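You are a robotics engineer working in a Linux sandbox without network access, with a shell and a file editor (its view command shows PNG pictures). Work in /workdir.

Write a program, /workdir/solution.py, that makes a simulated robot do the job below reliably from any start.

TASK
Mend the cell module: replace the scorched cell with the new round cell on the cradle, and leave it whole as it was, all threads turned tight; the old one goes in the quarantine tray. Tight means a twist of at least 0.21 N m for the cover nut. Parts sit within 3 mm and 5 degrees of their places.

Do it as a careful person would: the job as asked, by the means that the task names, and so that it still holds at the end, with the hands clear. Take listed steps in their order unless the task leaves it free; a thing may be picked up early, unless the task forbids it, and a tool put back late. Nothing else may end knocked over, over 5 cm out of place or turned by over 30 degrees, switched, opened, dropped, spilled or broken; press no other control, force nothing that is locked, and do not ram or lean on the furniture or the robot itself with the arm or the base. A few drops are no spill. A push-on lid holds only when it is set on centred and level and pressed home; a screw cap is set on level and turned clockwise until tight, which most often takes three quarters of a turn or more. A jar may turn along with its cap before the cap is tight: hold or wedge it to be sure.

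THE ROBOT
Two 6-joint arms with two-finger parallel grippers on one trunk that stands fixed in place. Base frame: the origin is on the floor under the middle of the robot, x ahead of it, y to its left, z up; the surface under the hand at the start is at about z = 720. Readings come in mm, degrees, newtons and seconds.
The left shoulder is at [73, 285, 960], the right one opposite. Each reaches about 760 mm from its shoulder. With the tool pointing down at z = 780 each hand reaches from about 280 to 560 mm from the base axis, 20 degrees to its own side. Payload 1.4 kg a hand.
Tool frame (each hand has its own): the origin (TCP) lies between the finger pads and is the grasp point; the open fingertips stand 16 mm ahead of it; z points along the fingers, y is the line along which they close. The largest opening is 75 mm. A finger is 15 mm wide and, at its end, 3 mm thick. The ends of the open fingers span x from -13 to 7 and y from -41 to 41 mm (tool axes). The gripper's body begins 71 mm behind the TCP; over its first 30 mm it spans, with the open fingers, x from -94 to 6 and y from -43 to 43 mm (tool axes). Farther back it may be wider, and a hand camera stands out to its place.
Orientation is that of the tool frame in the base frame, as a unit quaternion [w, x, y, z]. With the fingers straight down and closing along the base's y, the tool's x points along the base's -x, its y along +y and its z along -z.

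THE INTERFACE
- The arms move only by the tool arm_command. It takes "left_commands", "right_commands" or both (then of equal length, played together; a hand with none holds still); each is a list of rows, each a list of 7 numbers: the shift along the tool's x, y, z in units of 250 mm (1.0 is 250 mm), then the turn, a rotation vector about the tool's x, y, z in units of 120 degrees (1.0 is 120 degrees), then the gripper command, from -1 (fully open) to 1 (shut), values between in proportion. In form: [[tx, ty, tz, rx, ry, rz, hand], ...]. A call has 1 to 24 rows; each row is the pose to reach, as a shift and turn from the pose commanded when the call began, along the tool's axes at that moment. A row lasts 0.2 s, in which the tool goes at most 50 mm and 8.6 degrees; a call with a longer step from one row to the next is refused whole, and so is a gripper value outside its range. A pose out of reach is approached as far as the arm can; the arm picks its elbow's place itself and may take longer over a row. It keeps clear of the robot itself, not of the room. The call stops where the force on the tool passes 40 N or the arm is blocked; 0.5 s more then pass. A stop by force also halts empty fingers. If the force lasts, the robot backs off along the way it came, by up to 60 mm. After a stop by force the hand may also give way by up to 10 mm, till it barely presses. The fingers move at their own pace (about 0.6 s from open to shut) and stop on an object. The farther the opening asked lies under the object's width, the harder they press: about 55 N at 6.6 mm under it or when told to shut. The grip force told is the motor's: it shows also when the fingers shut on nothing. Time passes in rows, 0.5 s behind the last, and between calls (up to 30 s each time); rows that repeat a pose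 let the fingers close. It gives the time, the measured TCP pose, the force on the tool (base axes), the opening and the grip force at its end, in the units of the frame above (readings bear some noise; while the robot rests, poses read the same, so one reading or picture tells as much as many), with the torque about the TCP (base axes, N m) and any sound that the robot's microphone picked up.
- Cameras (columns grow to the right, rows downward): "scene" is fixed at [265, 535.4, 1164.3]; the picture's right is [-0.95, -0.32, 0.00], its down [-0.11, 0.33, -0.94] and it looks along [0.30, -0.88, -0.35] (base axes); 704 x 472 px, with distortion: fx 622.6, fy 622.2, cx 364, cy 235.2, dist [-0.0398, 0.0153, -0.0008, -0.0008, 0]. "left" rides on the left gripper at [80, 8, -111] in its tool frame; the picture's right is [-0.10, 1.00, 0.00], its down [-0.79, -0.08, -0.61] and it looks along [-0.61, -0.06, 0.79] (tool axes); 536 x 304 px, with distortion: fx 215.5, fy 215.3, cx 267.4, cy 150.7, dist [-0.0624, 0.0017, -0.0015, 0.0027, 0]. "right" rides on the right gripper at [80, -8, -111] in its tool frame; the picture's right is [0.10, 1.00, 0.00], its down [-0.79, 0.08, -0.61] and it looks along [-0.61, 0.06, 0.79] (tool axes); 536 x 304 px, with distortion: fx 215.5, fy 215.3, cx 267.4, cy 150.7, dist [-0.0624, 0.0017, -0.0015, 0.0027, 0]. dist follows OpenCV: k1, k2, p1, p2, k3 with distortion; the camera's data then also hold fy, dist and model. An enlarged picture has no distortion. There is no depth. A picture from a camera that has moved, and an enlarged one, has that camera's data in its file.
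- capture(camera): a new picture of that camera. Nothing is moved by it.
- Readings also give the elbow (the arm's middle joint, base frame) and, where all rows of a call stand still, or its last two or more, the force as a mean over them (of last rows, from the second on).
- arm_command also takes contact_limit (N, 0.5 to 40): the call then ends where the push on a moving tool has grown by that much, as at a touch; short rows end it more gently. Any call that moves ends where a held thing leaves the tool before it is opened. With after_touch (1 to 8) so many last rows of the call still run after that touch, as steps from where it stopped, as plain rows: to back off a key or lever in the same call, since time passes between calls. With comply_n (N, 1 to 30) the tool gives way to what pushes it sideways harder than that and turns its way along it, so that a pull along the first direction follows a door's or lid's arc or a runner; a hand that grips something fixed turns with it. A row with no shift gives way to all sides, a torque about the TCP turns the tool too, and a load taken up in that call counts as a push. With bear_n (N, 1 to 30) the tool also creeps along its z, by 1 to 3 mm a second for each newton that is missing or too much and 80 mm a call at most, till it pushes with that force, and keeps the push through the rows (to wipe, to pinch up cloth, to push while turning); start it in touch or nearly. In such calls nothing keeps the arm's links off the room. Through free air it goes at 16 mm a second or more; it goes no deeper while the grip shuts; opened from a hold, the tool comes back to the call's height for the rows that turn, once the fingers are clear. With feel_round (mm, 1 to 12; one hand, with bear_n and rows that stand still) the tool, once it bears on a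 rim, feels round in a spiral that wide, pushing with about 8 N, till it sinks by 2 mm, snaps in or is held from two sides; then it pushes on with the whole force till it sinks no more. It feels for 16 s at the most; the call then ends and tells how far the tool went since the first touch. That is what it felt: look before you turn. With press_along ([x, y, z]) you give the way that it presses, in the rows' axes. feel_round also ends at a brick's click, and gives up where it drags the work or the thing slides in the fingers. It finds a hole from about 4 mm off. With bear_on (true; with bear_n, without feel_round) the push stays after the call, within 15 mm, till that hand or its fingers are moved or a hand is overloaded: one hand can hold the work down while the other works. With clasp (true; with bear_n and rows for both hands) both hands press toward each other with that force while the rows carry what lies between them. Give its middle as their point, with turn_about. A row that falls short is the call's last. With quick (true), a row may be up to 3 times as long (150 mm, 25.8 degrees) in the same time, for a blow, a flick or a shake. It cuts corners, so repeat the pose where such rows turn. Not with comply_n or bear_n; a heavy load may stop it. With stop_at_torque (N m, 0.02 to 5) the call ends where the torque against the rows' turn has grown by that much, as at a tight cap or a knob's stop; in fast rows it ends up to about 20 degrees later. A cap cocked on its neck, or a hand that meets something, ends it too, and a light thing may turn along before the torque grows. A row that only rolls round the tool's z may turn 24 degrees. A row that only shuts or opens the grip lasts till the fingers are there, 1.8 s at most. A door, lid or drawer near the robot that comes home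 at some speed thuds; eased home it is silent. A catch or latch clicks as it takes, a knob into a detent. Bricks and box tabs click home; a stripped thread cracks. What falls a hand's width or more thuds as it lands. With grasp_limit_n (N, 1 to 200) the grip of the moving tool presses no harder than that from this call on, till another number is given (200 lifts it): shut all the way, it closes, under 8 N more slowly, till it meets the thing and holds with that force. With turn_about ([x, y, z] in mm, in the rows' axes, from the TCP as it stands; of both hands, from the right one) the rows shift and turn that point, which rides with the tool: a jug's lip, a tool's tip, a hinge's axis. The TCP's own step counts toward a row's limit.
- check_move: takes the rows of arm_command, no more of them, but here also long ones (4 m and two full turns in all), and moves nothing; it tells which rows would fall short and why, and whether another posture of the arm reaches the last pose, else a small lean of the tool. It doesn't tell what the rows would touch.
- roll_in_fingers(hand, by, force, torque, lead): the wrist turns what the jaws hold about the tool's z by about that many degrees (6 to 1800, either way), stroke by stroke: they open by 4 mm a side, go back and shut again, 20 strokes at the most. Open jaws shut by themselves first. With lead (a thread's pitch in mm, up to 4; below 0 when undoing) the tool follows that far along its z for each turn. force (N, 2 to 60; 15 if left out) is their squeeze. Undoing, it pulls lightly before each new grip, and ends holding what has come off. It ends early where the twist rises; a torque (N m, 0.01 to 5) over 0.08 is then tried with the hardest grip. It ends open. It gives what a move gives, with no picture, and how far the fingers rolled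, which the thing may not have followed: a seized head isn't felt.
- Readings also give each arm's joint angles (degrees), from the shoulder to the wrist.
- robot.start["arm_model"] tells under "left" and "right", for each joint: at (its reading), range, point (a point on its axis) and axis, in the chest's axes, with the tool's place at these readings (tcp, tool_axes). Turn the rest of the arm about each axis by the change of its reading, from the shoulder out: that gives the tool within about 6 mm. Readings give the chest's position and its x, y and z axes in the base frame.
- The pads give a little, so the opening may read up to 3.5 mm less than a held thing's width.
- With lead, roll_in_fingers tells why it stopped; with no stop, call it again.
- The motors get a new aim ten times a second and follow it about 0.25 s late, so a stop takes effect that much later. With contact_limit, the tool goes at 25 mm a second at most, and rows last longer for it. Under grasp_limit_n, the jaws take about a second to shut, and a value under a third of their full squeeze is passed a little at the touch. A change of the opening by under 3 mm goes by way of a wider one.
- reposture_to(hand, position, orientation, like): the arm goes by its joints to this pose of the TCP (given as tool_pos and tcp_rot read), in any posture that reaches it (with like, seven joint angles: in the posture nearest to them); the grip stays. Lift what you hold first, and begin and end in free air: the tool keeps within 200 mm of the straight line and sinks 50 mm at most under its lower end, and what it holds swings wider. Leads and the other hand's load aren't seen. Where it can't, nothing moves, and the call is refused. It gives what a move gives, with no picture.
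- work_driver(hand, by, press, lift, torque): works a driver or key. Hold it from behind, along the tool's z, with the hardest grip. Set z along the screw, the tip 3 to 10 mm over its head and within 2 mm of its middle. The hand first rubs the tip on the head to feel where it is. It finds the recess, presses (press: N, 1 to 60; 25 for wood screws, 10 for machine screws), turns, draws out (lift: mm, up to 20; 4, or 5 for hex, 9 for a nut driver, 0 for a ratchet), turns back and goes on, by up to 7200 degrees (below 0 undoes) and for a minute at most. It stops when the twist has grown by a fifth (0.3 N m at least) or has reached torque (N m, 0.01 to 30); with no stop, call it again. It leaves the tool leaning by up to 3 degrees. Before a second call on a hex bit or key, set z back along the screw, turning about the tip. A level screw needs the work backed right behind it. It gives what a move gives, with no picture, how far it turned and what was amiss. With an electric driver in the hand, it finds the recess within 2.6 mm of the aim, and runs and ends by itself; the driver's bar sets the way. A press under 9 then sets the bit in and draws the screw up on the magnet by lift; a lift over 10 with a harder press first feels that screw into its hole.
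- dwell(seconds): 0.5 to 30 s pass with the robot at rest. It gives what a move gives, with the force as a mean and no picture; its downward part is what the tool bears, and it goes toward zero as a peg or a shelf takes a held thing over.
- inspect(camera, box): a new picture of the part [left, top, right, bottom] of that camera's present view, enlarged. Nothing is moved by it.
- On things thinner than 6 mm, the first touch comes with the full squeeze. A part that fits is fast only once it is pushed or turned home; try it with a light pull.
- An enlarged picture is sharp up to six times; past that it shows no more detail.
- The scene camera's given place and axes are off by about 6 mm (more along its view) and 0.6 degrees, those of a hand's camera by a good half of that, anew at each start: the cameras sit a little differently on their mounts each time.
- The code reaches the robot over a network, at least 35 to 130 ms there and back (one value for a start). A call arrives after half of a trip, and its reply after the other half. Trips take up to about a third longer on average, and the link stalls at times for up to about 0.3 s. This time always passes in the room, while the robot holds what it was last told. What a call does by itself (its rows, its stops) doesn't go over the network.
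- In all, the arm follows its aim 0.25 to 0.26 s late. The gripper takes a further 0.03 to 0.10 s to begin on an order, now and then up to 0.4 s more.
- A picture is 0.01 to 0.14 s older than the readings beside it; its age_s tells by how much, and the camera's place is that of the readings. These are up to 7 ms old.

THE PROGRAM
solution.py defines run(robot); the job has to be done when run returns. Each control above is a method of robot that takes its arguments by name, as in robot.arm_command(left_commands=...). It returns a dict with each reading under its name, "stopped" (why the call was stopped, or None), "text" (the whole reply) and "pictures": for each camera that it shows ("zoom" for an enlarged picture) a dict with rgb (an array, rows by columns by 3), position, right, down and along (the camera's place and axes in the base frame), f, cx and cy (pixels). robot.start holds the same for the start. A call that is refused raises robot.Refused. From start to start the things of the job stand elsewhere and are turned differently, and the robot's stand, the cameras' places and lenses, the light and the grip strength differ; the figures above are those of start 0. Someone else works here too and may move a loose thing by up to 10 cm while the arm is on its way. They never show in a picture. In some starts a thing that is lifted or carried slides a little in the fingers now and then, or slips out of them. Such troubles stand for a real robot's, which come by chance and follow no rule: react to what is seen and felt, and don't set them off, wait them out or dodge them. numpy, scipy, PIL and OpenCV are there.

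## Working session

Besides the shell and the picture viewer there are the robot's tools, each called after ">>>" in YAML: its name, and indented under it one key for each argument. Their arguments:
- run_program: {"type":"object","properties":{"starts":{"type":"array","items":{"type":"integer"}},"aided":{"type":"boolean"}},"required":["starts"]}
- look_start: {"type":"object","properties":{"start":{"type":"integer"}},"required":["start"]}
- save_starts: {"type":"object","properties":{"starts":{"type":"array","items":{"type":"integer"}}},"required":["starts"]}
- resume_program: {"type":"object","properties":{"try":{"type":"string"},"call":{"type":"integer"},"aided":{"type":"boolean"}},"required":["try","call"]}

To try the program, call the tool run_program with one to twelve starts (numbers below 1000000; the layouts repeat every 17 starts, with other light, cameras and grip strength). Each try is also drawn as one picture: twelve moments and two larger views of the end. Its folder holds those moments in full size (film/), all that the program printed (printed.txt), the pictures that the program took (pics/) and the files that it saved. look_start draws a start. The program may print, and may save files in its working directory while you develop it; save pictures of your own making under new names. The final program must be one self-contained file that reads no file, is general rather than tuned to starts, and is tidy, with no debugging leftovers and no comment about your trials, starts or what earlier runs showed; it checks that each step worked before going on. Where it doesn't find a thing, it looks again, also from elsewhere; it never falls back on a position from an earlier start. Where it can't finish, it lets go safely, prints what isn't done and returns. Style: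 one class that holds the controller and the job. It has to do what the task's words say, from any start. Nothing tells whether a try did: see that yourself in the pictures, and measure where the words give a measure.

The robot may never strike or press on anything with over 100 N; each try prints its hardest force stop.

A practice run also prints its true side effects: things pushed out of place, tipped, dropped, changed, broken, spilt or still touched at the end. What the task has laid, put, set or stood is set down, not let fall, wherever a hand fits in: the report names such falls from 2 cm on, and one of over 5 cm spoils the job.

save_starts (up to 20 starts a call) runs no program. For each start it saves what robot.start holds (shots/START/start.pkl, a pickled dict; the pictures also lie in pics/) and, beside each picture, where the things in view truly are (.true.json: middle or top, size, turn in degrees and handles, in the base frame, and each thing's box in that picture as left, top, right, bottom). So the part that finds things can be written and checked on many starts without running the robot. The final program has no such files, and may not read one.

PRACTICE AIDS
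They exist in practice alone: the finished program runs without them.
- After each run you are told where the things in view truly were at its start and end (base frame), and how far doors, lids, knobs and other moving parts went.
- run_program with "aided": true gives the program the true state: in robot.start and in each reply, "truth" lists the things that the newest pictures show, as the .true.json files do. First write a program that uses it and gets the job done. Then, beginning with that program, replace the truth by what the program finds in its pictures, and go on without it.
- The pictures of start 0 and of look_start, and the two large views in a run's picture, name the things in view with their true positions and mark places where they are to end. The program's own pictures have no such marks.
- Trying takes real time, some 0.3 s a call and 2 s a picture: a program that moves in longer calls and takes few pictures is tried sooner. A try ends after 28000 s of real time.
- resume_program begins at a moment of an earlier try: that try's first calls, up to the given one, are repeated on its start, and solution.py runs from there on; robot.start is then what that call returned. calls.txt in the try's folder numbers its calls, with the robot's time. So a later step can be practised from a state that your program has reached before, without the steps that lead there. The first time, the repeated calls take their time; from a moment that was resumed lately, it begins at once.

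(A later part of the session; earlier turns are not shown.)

```bash
cd /workdir; cat src/40_kin.py src/50_vision.py src/52_find.py src/54_kinds.py
```

```text
# ---------------------------------------------------------------- the arms and hands

JOINT_LOW = np.array([-148, -88, 14, -88, 2, -118.0])
JOINT_HIGH = np.array([173, 118, 175, 88, 178, 118.0])
UPPER_ARM, FOREARM, FOREARM_BEND = 264.0, float(np.hypot(245, 60)), heading((245, 60))
# How far each joint trails its aim by friction, either way and per N m of load, and how far its link trails the motor by play.
FRICTION_LAG = np.array([[0.42, 0.25, 0.7, 0.5, 0.6, 0.65], [0.42, 0.2, 1.0, 0.5, 0.6, 0.65]])
LOAD_LAG = np.array([0, 0.1, 0, 0.55, 0, 0])
PLAY = np.array([0.24, 0.05, 0.03, 0.03, 0.11, 0.09])
LEAST_STEP = np.array([0.2, 0.25, 0.12, 0.06, 0.06, 0.1])
STIFFNESS = np.array([75, 75, 75, 10, 10, 10.0])
USUAL_ERRORS = np.r_[np.zeros(6), 0.05, 0.05, 0.4, PLAY]
WRIST_FRICTION = 0.12
OPENING = 75.0


def hinge(axis, degrees, then):
    """A stack of poses: a turn about one axis, then a shift."""
    first, second = (axis + 1) % 3, (axis + 2) % 3
    pose = np.tile(np.eye(4), np.shape(degrees) + (1, 1))
    cos, sin = np.cos(np.radians(degrees)), np.sin(np.radians(degrees))
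    pose[..., first, first], pose[..., first, second] = cos, -sin
    pose[..., second, first], pose[..., second, second] = sin, cos
    return pose @ shift(*then)


def links(arm, joints):
    """Frames at the shoulder, elbow, wrist, the hand's root and the tool, for one set of joint angles or many."""
    angle = np.moveaxis(np.asarray(joints, float), -1, 0)
    shoulder = shift(*arm.root) @ hinge(2, -arm.side * angle[0], (20, 0, 0))
    elbow = shoulder @ hinge(1, angle[1], (0, 0, UPPER_ARM))
    wrist = elbow @ hinge(1, angle[2] - 90, (245, 0, 60))
    hand = wrist @ hinge(1, angle[3] - 90, (0, 0, -74))
    tool = hand @ hinge(0, arm.side * (angle[4] - 90), (0, 0, 0)) @ hinge(2, arm.side * angle[5], (-44, 0, -166.3))
    return shoulder, elbow, wrist, hand, tool @ np.diag([-1.0, 1, -1, 1])


def forward(arm, joints):
    return links(arm, joints)[-1]


def inverse(arm, pose):
    """Joint angles for one tool pose or many; nan where it is out of reach."""
    x, z = pose[..., :3, 0], pose[..., :3, 2]
    hand = pose[..., :3, 3] - 166.3 * z - 44 * x - arm.root
    out = unit(hand * (1, 1, 0))
    side = np.cross(Z, out)
    pitch = np.arctan2((z * out).sum(-1), -z[..., 2])
    lower = np.sin(pitch)[..., None] * out - np.cos(pitch)[..., None] * Z
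    wrist = hand - 74 * lower
    reach, height = (wrist * out).sum(-1) - 20, wrist[..., 2]
    with np.errstate(invalid="ignore"):
        bend = np.arccos((reach ** 2 + height ** 2 - UPPER_ARM ** 2 - FOREARM ** 2) / (2 * UPPER_ARM * FOREARM))
    lift = np.arctan2(reach, height) - np.arctan2(FOREARM * np.sin(bend), UPPER_ARM + FOREARM * np.cos(bend))
    elbow = bend + np.radians(FOREARM_BEND)
    back = np.cross(side, lower)
    roll = np.arctan2((np.cross(back, x) * z).sum(-1), (back * x).sum(-1))
    swing = np.arcsin(np.clip((z * side).sum(-1), -1, 1))
    return np.degrees(np.stack([-arm.side * np.arctan2(out[..., 1], out[..., 0]), lift, elbow,
                                np.pi - pitch - lift - elbow, np.pi / 2 + arm.side * swing, -arm.side * roll], -1))


def leeway(joints):
    """Degrees to the nearest joint limit, the stretched elbow counting as a limit; below zero if out of reach."""
    room = np.minimum(joints - JOINT_LOW, JOINT_HIGH - joints) - (0, 0, 10, 0, 0, 0)
    return np.nan_to_num(room.min(-1), nan=-99.0)


def gravity_load(arm, joints):
    """Rough torque of the arm's own weight on the shoulder, elbow and wrist (N m)."""
    shoulder, elbow, wrist, _, tool = links(arm, joints)
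    weights = ((elbow[..., :3, 3], 15.0), (wrist[..., :3, 3], 10.0), (carry(tool, (-44, 0, -130)), 10.0))
    return np.stack([sum(weight * ((place - joint[..., :3, 3]) * shoulder[..., :3, 0]).sum(-1)
                         for place, weight in weights[first:]) / 1000
                     for first, joint in enumerate((shoulder, elbow, wrist))], -1)


def joint_errors(arm, joints, play=0.0, terms=None):
    """How far the links stand from the read joint angles: zero errors, sag under weight, and play."""
    terms = arm.terms if terms is None else terms
    sag = np.zeros(np.shape(joints))
    sag[..., 1:4] = terms[6:9] * gravity_load(arm, np.nan_to_num(joints))
    return terms[:6] + sag - play * terms[9:15]


def solve(arm, pose):
    """The joint readings at which the tool truly has this pose."""
    joints = inverse(arm, pose)
    return joints - joint_errors(arm, joints - arm.terms[:6])


def pointing_down(place, yaw, lean=0.0):
    """A tool pose with the camera behind the fingers as seen along yaw, and the fingers leaning that way."""
    return frame(turn(yaw * Z) @ turn(-lean * Y) @ np.diag([-1.0, 1, -1]), place)


def finger_outline(gap):
    """The edges of the two fingers that the hand's camera sees against the background."""
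    lines = (((5.6, 3.5, 13.6), (5.6, 7.67, -9.2), -Y), ((5.5, 8.75, -12.6), (5.5, 17.5, -32.7), -Y),
             ((3.7, 0.2, 16.2), (-4.8, 0.2, 16.3), Y), ((-8.26, 0.22, 13.8), (-17.7, 0.22, 3.8), Y),
             ((5.7, 0.8, 15.6), (5.7, 2.4, 15.6), -Z))
    return Shape([], [(line_rows((start + Y * gap / 2) * mirror, (end + Y * gap / 2) * mirror, inward * mirror, ANY, 1.0),
                       unit(X - Z)) for start, end, inward in lines for mirror in ((1, 1, 1), (1, -1, 1))])


def hand_hulls(gap):
    """Corners of convex pieces that together cover the hand as its camera sees it."""
    tip = [(6.5, -1, 17.5), (6.5, 4.5, 17.5), (-6, -1, 17.5), (-6, 4.5, 17.5), (6.5, 9.5, -11), (6.5, -1, -11),
           (-36, -1, -9), (-36, 9.5, -9)]
    root = tip[4:] + [(x, y, z) for x in (6.5, -98) for y in (-1, 29) for z in (-51, -71)]
    body = [(x, y, z) for x in (7, -96) for y in (-48, 48) for z in (-60, -105)]
    return [(np.array(part) + Y * gap / 2) * (1, side, 1) for part in (tip, root) for side in (1, -1)] + [np.array(body)]


def hand_balls(gap):
    """Balls (x, y, z, radius) in the tool's axes that fill the fingers, the hand and its camera."""
    finger = [(x, 1.7, 14.6, 1.7) for x in (4, 0, -4)] + [(x, 2.3, 8, 2.3) for x in (3.3, -4, -11)]
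    finger += [(x, 3, 0, 3) for x in (2.6, -8, -19)] + [(x, 4.2, -11, 4.2) for x in (1.5, -10, -21, -32)]
    finger += [(x, 7, -25, 7) for x in (-1, -15, -30, -45)] + [(x, 9, -40, 9) for x in (-3, -20, -40, -60)]
    finger += [(x, 11, -60, 11) for x in (-5, -25, -45, -65, -86)]
    finger = np.array(finger) + (0, gap / 2, 0, 0)
    body = [(x, y, -79, 15) for x in (-8, -32, -56, -81) for y in (-30, 0, 30)] + [(-84, 0, -103, 14)]
    body += [(-44, 0, z, 31) for z in (-110, -140, -170, -200)]
    camera = [(x, 0, -124, 10) for x in (0, 20, 40, 60)] + [(86, y, -120, 17) for y in (-7, 7)]
    return np.vstack([finger, finger * (1, -1, 1, 1), body, camera])


def arm_balls(arm, joints):
    """Centres and radii of balls that fill the forearm and the wrist."""
    _, elbow, wrist, hand, _ = links(arm, joints)
    forearm = carry(wrist, [(-share * 245, 0, -share ** 3 * 60) for share in np.linspace(0, 1, 6)])
    motor = carry(hand, [(45, 0, 0), (45, 0, 40)])
    return np.concatenate([forearm, motor], -2), np.array([46.0] * 6 + [40.0] * 2)


# ---------------------------------------------------------------- pictures

def make_view(picture):
    """A picture with its lens; pose is the camera's place as the readings give it."""
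    rgb = np.ascontiguousarray(picture["rgb"]).astype(np.float32)
    axes = np.array([picture["right"], picture["down"], picture["along"]], float).T
    return SimpleNamespace(rgb=cv2.GaussianBlur(rgb, (0, 0), 0.8), size=np.array(rgb.shape[1::-1]), hulls=[],
                           pose=frame(Rotation.from_matrix(axes).as_matrix(), picture["position"]),
                           focal=np.array([picture["f"], picture.get("fy", picture["f"])], float),
                           centre=np.array([picture["cx"], picture["cy"]], float),
                           dist=np.array(picture.get("dist", np.zeros(5)), float))


def project(view, points):
    """Pixels of points given in the camera's axes; those outside its cone land far off the picture."""
    depth = np.maximum(points[..., 2], 1e-3)
    x, y = points[..., 0] / depth, points[..., 1] / depth
    k1, k2, p1, p2, k3 = view.dist
    square = x * x + y * y
    radial = 1 + square * (k1 + square * (k2 + square * k3))
    flat = np.stack([x * radial + 2 * p1 * x * y + p2 * (square + 2 * x * x),
                     y * radial + p1 * (square + 2 * y * y) + 2 * p2 * x * y], -1)
    return np.where(((depth > 1) & (square < 3.5))[..., None], flat * view.focal + view.centre, -1e4)


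def in_sight(view, points, border=2.0):
    """Which points, given in the camera's axes, lie in the picture and not behind the camera's own hand."""
    pixels = project(view, points)
    result = ((pixels > border) & (pixels < view.size - 1 - border)).all(-1)
    flat = points[..., :2] / np.maximum(points[..., 2:], 1e-3)
    for hull in view.hulls:
        rim = cv2.convexHull((hull[:, :2] / hull[:, 2:]).astype(np.float32))[:, 0]
        inward = (np.roll(rim, -1, 0) - rim)[:, ::-1] * (-1, 1)
        result &= (flat @ inward.T < (rim * inward).sum(1)).any(-1)
    return result


def colours(view, pixels):
    grid = np.asarray(pixels, np.float32)
    found = cv2.remap(view.rgb, grid.reshape(len(grid), -1, 2), None, cv2.INTER_LINEAR, borderMode=cv2.BORDER_REPLICATE)
    return found.reshape(grid.shape[:-1] + (3,))


def unscreened(points, eye, screens, margin=0.5):
    """Which points no screen, a (shape, pose) pair, hides from the eye."""
    result = np.ones(points.shape[:-1], bool)
    for shape, pose in screens:
        result &= ~hidden(shape, carry(inv(pose), eye), carry(inv(pose), points), margin)
    return result


def match_edges(view, shape, pose, screens, millimetres):
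    """For each edge sample in sight, the best fitting edge of the picture within so many millimetres across it."""
    rows = edges(shape, inv(pose)[:3, 3])
    points = carry(pose, rows[:, :3])
    keep = in_sight(view, points, 4) & unscreened(points, np.zeros(3), screens)
    if keep.sum() < 8:
        return None
    rows, points = rows[keep], points[keep]
    pixels = project(view, points)
    along = unit(project(view, points + 0.2 * rows[:, 3:6] @ pose[:3, :3].T) - pixels)
    across = along[:, ::-1] * (1, -1)
    inner = project(view, points + 0.2 * rows[:, 6:9] @ pose[:3, :3].T) - pixels
    across *= np.where((inner * across).sum(1) < 0, -1, 1)[:, None]
    scale = view.focal[0] / points[:, 2]
    width = max(2.0, millimetres * np.median(scale))
    step = max(0.5, width / 20)
    offsets = np.arange(-np.ceil(width / step) - 3, np.ceil(width / step) + 4) * step
    line = pixels[:, None] + offsets[None, :, None] * across[:, None]
    profile = np.sqrt(sum(colours(view, line + side * along[:, None]) for side in (-1.5, 0, 1.5)) / 3 + 4)
    slope = profile[:, 4:] + profile[:, 3:-1] - profile[:, 1:-3] - profile[:, :-4]
    offsets, colour = offsets[3:-3], rows[:, 9:]
    answer = np.where(colour.any(1)[:, None], np.einsum("nkc,nc->nk", slope, colour), np.linalg.norm(slope, axis=2) / 1.7)
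    middle = answer[:, 1:-1]
    peaks = np.where((middle >= answer[:, :-2]) & (middle > answer[:, 2:]), middle, 0)
    best = np.argmax(np.sqrt(np.maximum(peaks, 0)) * np.exp(-0.5 * (offsets / width) ** 2), 1)
    each = np.arange(len(rows))
    before, peak, after = (answer[each, best + k] for k in range(3))
    exact = offsets[best] + step * np.clip(0.5 * (before - after) / (before - 2 * peak + after - 1e-9), -1, 1)
    return SimpleNamespace(points=rows[:, :3], found=pixels + exact[:, None] * across, across=across, scale=scale,
                           strength=np.clip((peaks[each, best] - 0.2) / 0.6, 0, 1))


def fit_edges(view, shape, guess, spread, reach, screens=(), pivot=(0, 0, 0)):
    """Refine the pose of a shape on the edges of a picture; poses are given as view.pose is.

    spread is the doubt of the guess: three shifts and three turns in the shape's axes, about the pivot.
    reach is how far an edge is looked for at first. support is the share of the edges in sight that were found.
    """
    to_camera = inv(view.pose)
    screens = [(screen, to_camera @ pose) for screen, pose in screens]
    start = pose = to_camera @ guess @ shift(*pivot)
    spread, back = np.asarray(spread, float), inv(shift(*pivot))
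    for millimetres in np.geomspace(reach, 0.6, 3 + int(2 * np.log2(reach))):
        match = match_edges(view, shape, pose @ back, screens, millimetres)
        if match is None:
            return SimpleNamespace(pose=guess, support=0.0, count=0)

        def misses(trial):
            return ((project(view, carry(trial @ back, match.points)) - match.found) * match.across).sum(1) / match.scale

        for tight in (1.0, 0.6, 0.4):
            miss = misses(pose)
            slopes = np.stack([(misses(pose @ twist(0.01 * step)) - miss) / 0.01 for step in np.eye(6)], 1)
            width = np.maximum(tight * millimetres, np.hypot(0.25, 0.6 / match.scale))
            weight = match.strength / (1 + (miss / width) ** 2) ** 2 / width ** 2 * (np.abs(slopes).max(1) < 50)
            normal = (slopes.T * weight) @ slopes + np.diag(spread ** -2)
            pull = (slopes.T * weight) @ miss + untwist(inv(start) @ pose) / spread ** 2
            pose = pose @ twist(-np.linalg.solve(normal, pull))
    hits = (np.abs(misses(pose)) < 0.35 + 1 / match.scale) & (match.strength > 0.2)
    return SimpleNamespace(pose=view.pose @ pose @ back, support=float(hits.mean()), count=int(hits.sum()),
                           doubt=np.sqrt(np.diag(inv(normal))), points=match.points, hits=hits)


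def plan_view(view, height, centre, half, pitch=1.0):
    """The picture redrawn on a level plane; also where it shows that plane, and the place of each pixel."""
    steps = np.arange(-half, half + pitch / 2, pitch)
    grid = np.stack(np.broadcast_arrays(centre[0] + steps[None], centre[1] + steps[:, None], height), -1)
    points = carry(inv(view.pose), grid)
    return colours(view, project(view, points)), in_sight(view, points), grid


def blobs(mask, grid, smallest, largest):
    """Middle, long direction, length and width of the patches of a plan view with so many pixels."""
    _, labels, stats, _ = cv2.connectedComponentsWithStats(mask.astype(np.uint8))
    found = []
    for label in np.flatnonzero((stats[1:, 4] > smallest) & (stats[1:, 4] < largest)) + 1:
        points = grid[labels == label]
        values, vectors = np.linalg.eigh(np.cov(points.T))
        length, width = np.sqrt(12 * np.maximum(values[[2, 1]], 0))
        found.append(SimpleNamespace(middle=points.mean(0), way=vectors[:, 2], length=length, width=width, points=points))
    return found


def lid_guesses(view, height, centre, half):
    """Poses of the lid that agree with a row of dark slots at about this height."""
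    rgb, shown, grid = plan_view(view, height, centre, half)
    grey = rgb.mean(2)
    ground = cv2.morphologyEx(grey, cv2.MORPH_CLOSE, np.ones((7, 7), np.uint8))
    bars = [bar for bar in blobs((grey < 0.84 * ground) & shown, grid, 50, 260) if 27 < bar.length < 46 and bar.width < 6.5]
    row = []
    for bar in bars:
        side = np.cross(bar.way, Z)
        near = [other for other in bars if abs(other.way @ bar.way) > 0.98 and norm(other.middle - bar.middle) < 140
                and abs((other.middle - bar.middle) @ bar.way) < 3 + 0.2 * norm(other.middle - bar.middle)]
        if len(near) > len(row):
            row, level = sorted(near, key=lambda other: other.middle @ side), np.c_[side, bar.way, Z]
    if len(row) < 4:
        return []
    gaps = np.diff([bar.middle @ level[:, 0] for bar in row])
    run = max(np.split(np.arange(len(row)), np.flatnonzero(np.abs(gaps / np.median(gaps) - 1) > 0.25) + 1), key=len)
    if not (4 <= len(run) <= 13 and 7.5 < np.median(gaps) < 13):
        return []
    row, numbers = [row[index] for index in run], np.arange(len(run))
    ends = np.array([bar.middle + sign * level[:, 1] * bar.length / 2 for bar in row for sign in (1, -1)])
    eye, start = view.pose[:3, 3], frame(level, ends.mean(0))
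    model = np.array([(10 * number, 18 * sign, LID_TOP) for number in numbers for sign in (1, -1)])
    middle = model.mean(0)

    def misses(six):
        return np.r_[400 * (unit(carry(start @ twist(six), model - middle) - eye) - unit(ends - eye)).ravel(), six[3:] / 2]

    pose = start @ twist(least_squares(misses, np.zeros(6)).x) @ shift(*-middle)
    return [pose @ shift(60 - 10 * first) for first in range(int(13 - numbers[-1]))]


def level(x, y, yaw=0.0, height=0.0):
    """An upright pose at some height over the table."""
    return frame(turn(Z * yaw), (x, y, TABLE + height))


def painted(rgb, paint):
    """Which colours count as red, green, brown, yellow or black."""
    if paint == "black":
        return ~painted(rgb, "red") & ~painted(rgb, "green")
    low, high, strength = {"red": (-16, 12, 0.42), "green": (85, 165, 0.25), "brown": (14, 52, 0.3),
                           "yellow": (36, 64, 0.5)}[paint]
    hue, purity, value = cv2.cvtColor(np.float32(rgb).reshape(-1, 1, 3) / 255, cv2.COLOR_RGB2HSV)[:, 0].T
    return ((low < wrap(hue)) & (wrap(hue) < high) & (purity > strength) & (value > 0.07)).reshape(np.shape(rgb)[:-1])


def at_height(view, point, height):
    """Where the camera's ray through a point meets a level."""
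    eye = view.pose[:3, 3]
    return eye + (point - eye) * (height - eye[2]) / (point[2] - eye[2])


def paint_share(view, poses, heights, paint, screens=()):
    """For cells at these poses, how much of the side that faces the camera shows this paint at these heights."""
    poses = np.asarray(poses)
    eye = carry(inv(poses), view.pose[:3, 3][None])[:, 0]
    around = np.arctan2(eye[:, 1], eye[:, 0])[:, None, None] + np.radians([-35, 0, 35])[:, None]
    spots = np.stack(np.broadcast_arrays(16 * np.cos(around), 16 * np.sin(around), np.array(heights, float)), -1)
    points = carry(poses, spots.reshape(len(poses), -1, 3))
    local = carry(inv(view.pose), points)
    shown = in_sight(view, local) & unscreened(points, view.pose[:3, 3], screens)
    return (painted(colours(view, project(view, local)), paint) & shown).sum(1) / np.maximum(shown.sum(1), 2)


def cell_likeness(view, poses, body, screens=()):
    """For each pose, how well the picture shows there a cell's red band, its body in this paint and its black band."""
    red, middle, black = (paint_share(view, poses, heights, paint, screens)
                          for heights, paint in (((29, 19), "red"), ((7, -2, -11), body), ((-22, -30), "black")))
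    return red * middle * (0.5 + 0.5 * black)


def lying(place, yaw):
    """The pose of a cell that lies with its red end toward yaw."""
    return frame(turn(Z * yaw) @ turn(Y * 90), place)


def standing(place, red_up):
    return frame(np.eye(3) if red_up else turn(X * 180), place)


def cell_guesses(view, body, centre, half, floor=0.0, screens=()):
    """The likeliest poses of a cell, lying or standing, at the patches of its body's paint."""
    rgb, shown, grid = plan_view(view, TABLE + 30, centre, half, 2.0)
    guesses = []
    for patch in blobs(painted(rgb, body) & shown, grid, 25, 1200):
        toward, poses = unit(view.pose[:3, 3] - patch.middle), []
        for pose in [lying((0, 0, 16), yaw) for yaw in range(0, 360, 15)] + [standing((0, 0, 35), up) for up in (True, False)]:
            skin = 12 * unit(np.cross(pose[:3, 2], np.cross(toward, pose[:3, 2]))) - 2 * pose[:3, 2]
            poses.append(frame(pose[:3, :3], at_height(view, patch.middle, TABLE + floor + pose[2, 3] + skin[2]) - skin))
        likeness = cell_likeness(view, poses, body, screens)
        best = [np.argmax(likeness[:-2] + 0.3 * (np.roll(likeness[:-2], 1) + np.roll(likeness[:-2], -1))), -2, -1]
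        guesses += [(likeness[index], poses[index]) for index in best if likeness[index] > 0.3]
    return [pose for _, pose in sorted(guesses, key=lambda guess: -guess[0])[:5]]


def nut_guesses(view, centre, half):
    """Poses of a nut standing on the table at the dark patches of about its size."""
    rgb, shown, grid = plan_view(view, TABLE + 14, centre, half, 1.5)
    grey = rgb.max(2)
    ground = cv2.morphologyEx(grey, cv2.MORPH_CLOSE, np.ones((35, 35), np.uint8))
    dark = cv2.morphologyEx(((grey < 0.72 * ground) & shown).astype(np.uint8), cv2.MORPH_OPEN, np.ones((5, 5), np.uint8))
    return [level(*patch.middle[:2]) for patch in blobs(dark, grid, 130, 700) if patch.length < 50]


def tray_guesses(view, centre, half):
    """Poses of the tray at the large yellow patches."""
    rgb, shown, grid = plan_view(view, TABLE + 22, centre, half, 4.0)
    guesses = []
    for patch in blobs(painted(rgb, "yellow") & shown, grid, 300, 1900):
        middle, size, yaw = cv2.minAreaRect(patch.points[:, :2].astype(np.float32))
        if 50 < min(size) and max(size) < 210:
            guesses += [level(*middle, yaw + quarter) for quarter in (0, 90)]
    return guesses


def tone(rgb):
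    """Brightness and warmth of colours."""
    total = rgb.sum(-1) + 1
    return np.stack([np.log(total), (rgb[..., 0] - rgb[..., 2]) / total], -1)


def table_map(views, module):
    """A grid of the table's level, where bare table was seen on it, and where something brighter was."""
    plans = [plan_view(view, TABLE, (600, 0), 650, 5.0) for view in views]
    grid = plans[0][2]
    beside = np.abs(distance(BASE, carry(inv(module), grid)) - 40) < 25
    bare, bright = np.zeros((2,) + beside.shape, bool)
    for hand in {view.hand for view in views}:
        own = [(tone(cv2.blur(rgb, (3, 3))), shown, view) for (rgb, shown, _), view in zip(plans, views) if view.hand == hand]
        samples = np.vstack([tones[shown & beside & unscreened(grid, view.pose[:3, 3], [(WHOLE, module)], 8)]
                             for tones, shown, view in own])
        for tones, shown, _ in own if len(samples) else ():
            light, warmth = np.moveaxis(tones - np.median(samples, 0), -1, 0)
            bare |= shown & (np.abs(warmth) < 0.017) & (light > -0.6) & (light < 0.45)
            bright |= shown & (light > 0.25) & (warmth > 0.017)
    bare = cv2.morphologyEx(bare.astype(np.uint8), cv2.MORPH_OPEN, np.ones((5, 5), np.uint8))
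    labels = cv2.connectedComponents(bare)[1]
    return grid, (bare > 0) & np.isin(labels, labels[beside]), bright


def board_guesses(grid, bare, bright):
    """Poses of the instruction board at the long straight borders that have table before them and white behind."""
    rim = (cv2.dilate(bare.astype(np.uint8), np.ones((3, 3), np.uint8)) > 0) & ~bare
    rim &= cv2.dilate((bright & ~bare).astype(np.uint8), np.ones((3, 3), np.uint8)) > 0
    pixels, guesses = np.argwhere(rim), []
    for _ in range(5):
        best = np.zeros(len(pixels), bool)
        for yaw in np.arange(-80.0, 81, 1.5):
            back = turn(Z * yaw) @ X
            behind = np.clip(pixels + np.round(3 * back[1::-1]).astype(int), 0, len(bare) - 1)
            depth = np.where(bare[tuple(behind.T)], -1e3, grid[tuple(pixels.T)] @ back)
            counts = np.convolve(np.histogram(depth, np.arange(200, 1100, 4))[0], np.ones(3), "same")
            near = np.abs(depth - 202 - 4 * counts.argmax()) < 6
            if near.sum() > best.sum():
                best, facing = near, yaw
        if best.sum() < 25:
            break
        pose = level(*grid[tuple(pixels[best].T)].mean(0)[:2], facing - 90)
        along = carry(inv(pose), grid[tuple(pixels[best].T)])[:, 0]
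        middles = np.arange(along.min() - 200, along.max() + 200, 5)
        counts = (np.abs(along - middles[:, None]) < 208).sum(1)
        fitting = middles[counts >= counts.max() - 1]
        guesses += [pose @ shift(x) @ spin(-X * BOARD_LEAN) for x in np.linspace(fitting[0], fitting[-1], 3)]
        pixels = pixels[~best]
    return guesses


# ---------------------------------------------------------------- what is handled, and how

# look is the shape whose edges are fitted; spread is the doubt of a guess.
Kind = namedtuple("Kind", "look body middle spread weight balls", defaults=[0.0, ()])
# pose is the tool's in the part's axes; the fingers come with this opening and close on this width.
Grasp = namedtuple("Grasp", "pose width opening cost", defaults=[0.0])
KINDS = {"module": Kind(None, None, (0, 0, 80), (5, 5, 6, 2, 2, 3)),
         "tray": Kind(TRAY_OUTLINE, TRAY, (0, 0, 20), (12, 12, 6, 1, 1, 10)),
         "lid": Kind(LID, LID, (0, 0, 90), (5, 5, 6, 2, 2, 3), 3.6,
                     [(x, y, 88, 16) for x in np.linspace(-96, 96, 9) for y in (-13, 13)]),
         "nut": Kind(NUT, NUT, (0, 0, 11), (5, 5, 3, 0.7, 0.7, 0.01), 0.1, [(0, 0, 11, 14), (0, 0, 7, 7)]),
         "cell": Kind(CELL, CELL, (0, 0, 0), (6, 6, 6, 2, 2, 0.01), 1.2, [(0, 0, z, 17) for z in (-20, 0, 20)])}
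NUTS = dict(zip(("left nut", "right nut"), STUDS))
PAINT = {"old cell": "brown", "new cell": "green"}
SPINS = np.array([spin(Z * angle) for angle in range(0, 360, 10)])


def kind_of(name):
    return KINDS[name.split()[-1]]


def spins_of(name):
    """The turns about its own axis that leave a part as it was."""
    return SPINS[:1] if name == "lid" else SPINS


def pinch(height, slant, depth=8.0):
    """The tool's pose in a part's axes: it grips the z axis at this height, its own z turned away from it by slant."""
    return shift(z=height) @ spin(Y * slant) @ shift(2.5, 0, -depth)


def from_above(tips, lean):
    """A pinch from above that leans the camera down and has the fingertips at this height."""
    return pinch(tips + 8.3 * np.cos(np.radians(lean)) + 8.1 * abs(np.sin(np.radians(lean))), 180 - lean)


def nut_grasp(lean):
    return Grasp(from_above(6.5, lean), 27.3, 42.0)


def nut_grasps():
    return [nut_grasp(lean) for lean in (5, 20, 35, 50)]


def cell_grasps():
    """Grasps over either end, slanted ones on the side, and the one from end to end."""
    grasps = [Grasp(spin(X * quarter) @ pinch(0, 0), 70.0, OPENING, 10.0) for quarter in (90, -90)]
    for end, way in ((0, -1), (180, 1)):
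        for slant in (-30, -20, -10, 0, 10, 20, 30):
            grasps.append(Grasp(pinch(way * 23 * np.cos(np.radians(slant)), end + slant), 32.0, 46.0, abs(slant) / 5))
        for slant in (-62, -55, -48, -40, 40, 48, 55, 62, 75, 90, 105):
            grasps += [Grasp(pinch(way * share * np.cos(np.radians(slant)), end + slant, 10), 32.0, 44.0, 6.0) for share in (5, 18)]
    return grasps


def lid_grasps():
    """Grasps that take cover and comb together."""
    return [Grasp(spin(Z * half) @ from_above(LID_BOTTOM + 2.5, lean), 54.0, OPENING, abs(lean) / 4)
            for half in (0, 180) for lean in range(-15, 31, 5)]


def resting(name, pose, height):
    """The pose of a part at rest that is nearest to a measured one, its middle at this height."""
    middle = np.array(kind_of(name).middle, float)
    place = np.r_[carry(pose, middle)[:2], height]
    if name in PAINT:
        return standing(place, pose[2, 2] > 0) if abs(pose[2, 2]) > 0.7 else lying(place, heading(pose[:3, 2]))
    return frame(turn(Z * (0 if name in NUTS else heading(pose[:3, 0]))), place - middle)


def lookouts(arm):
    """High poses from which the hand's camera sees the table; the arm waits in the last one."""
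    return [solve(arm, pointing_down((x, y * arm.side, z), yaw * arm.side, lean)) for x, y, z, yaw, lean in
            ((380, 110, 1020, 0, 24), (330, 200, 990, -15, 0), (340, 420, 1000, 12, 6), (310, 380, 1020, -12, 24))]


def spread_out(points, count, first=0):
    """Indices of so many points that lie far from each other."""
    chosen = [first]
    while len(chosen) < min(count, len(points)):
        chosen.append(int(np.linalg.norm(points[:, None] - points[chosen], axis=2).min(1).argmax()))
    return chosen
```

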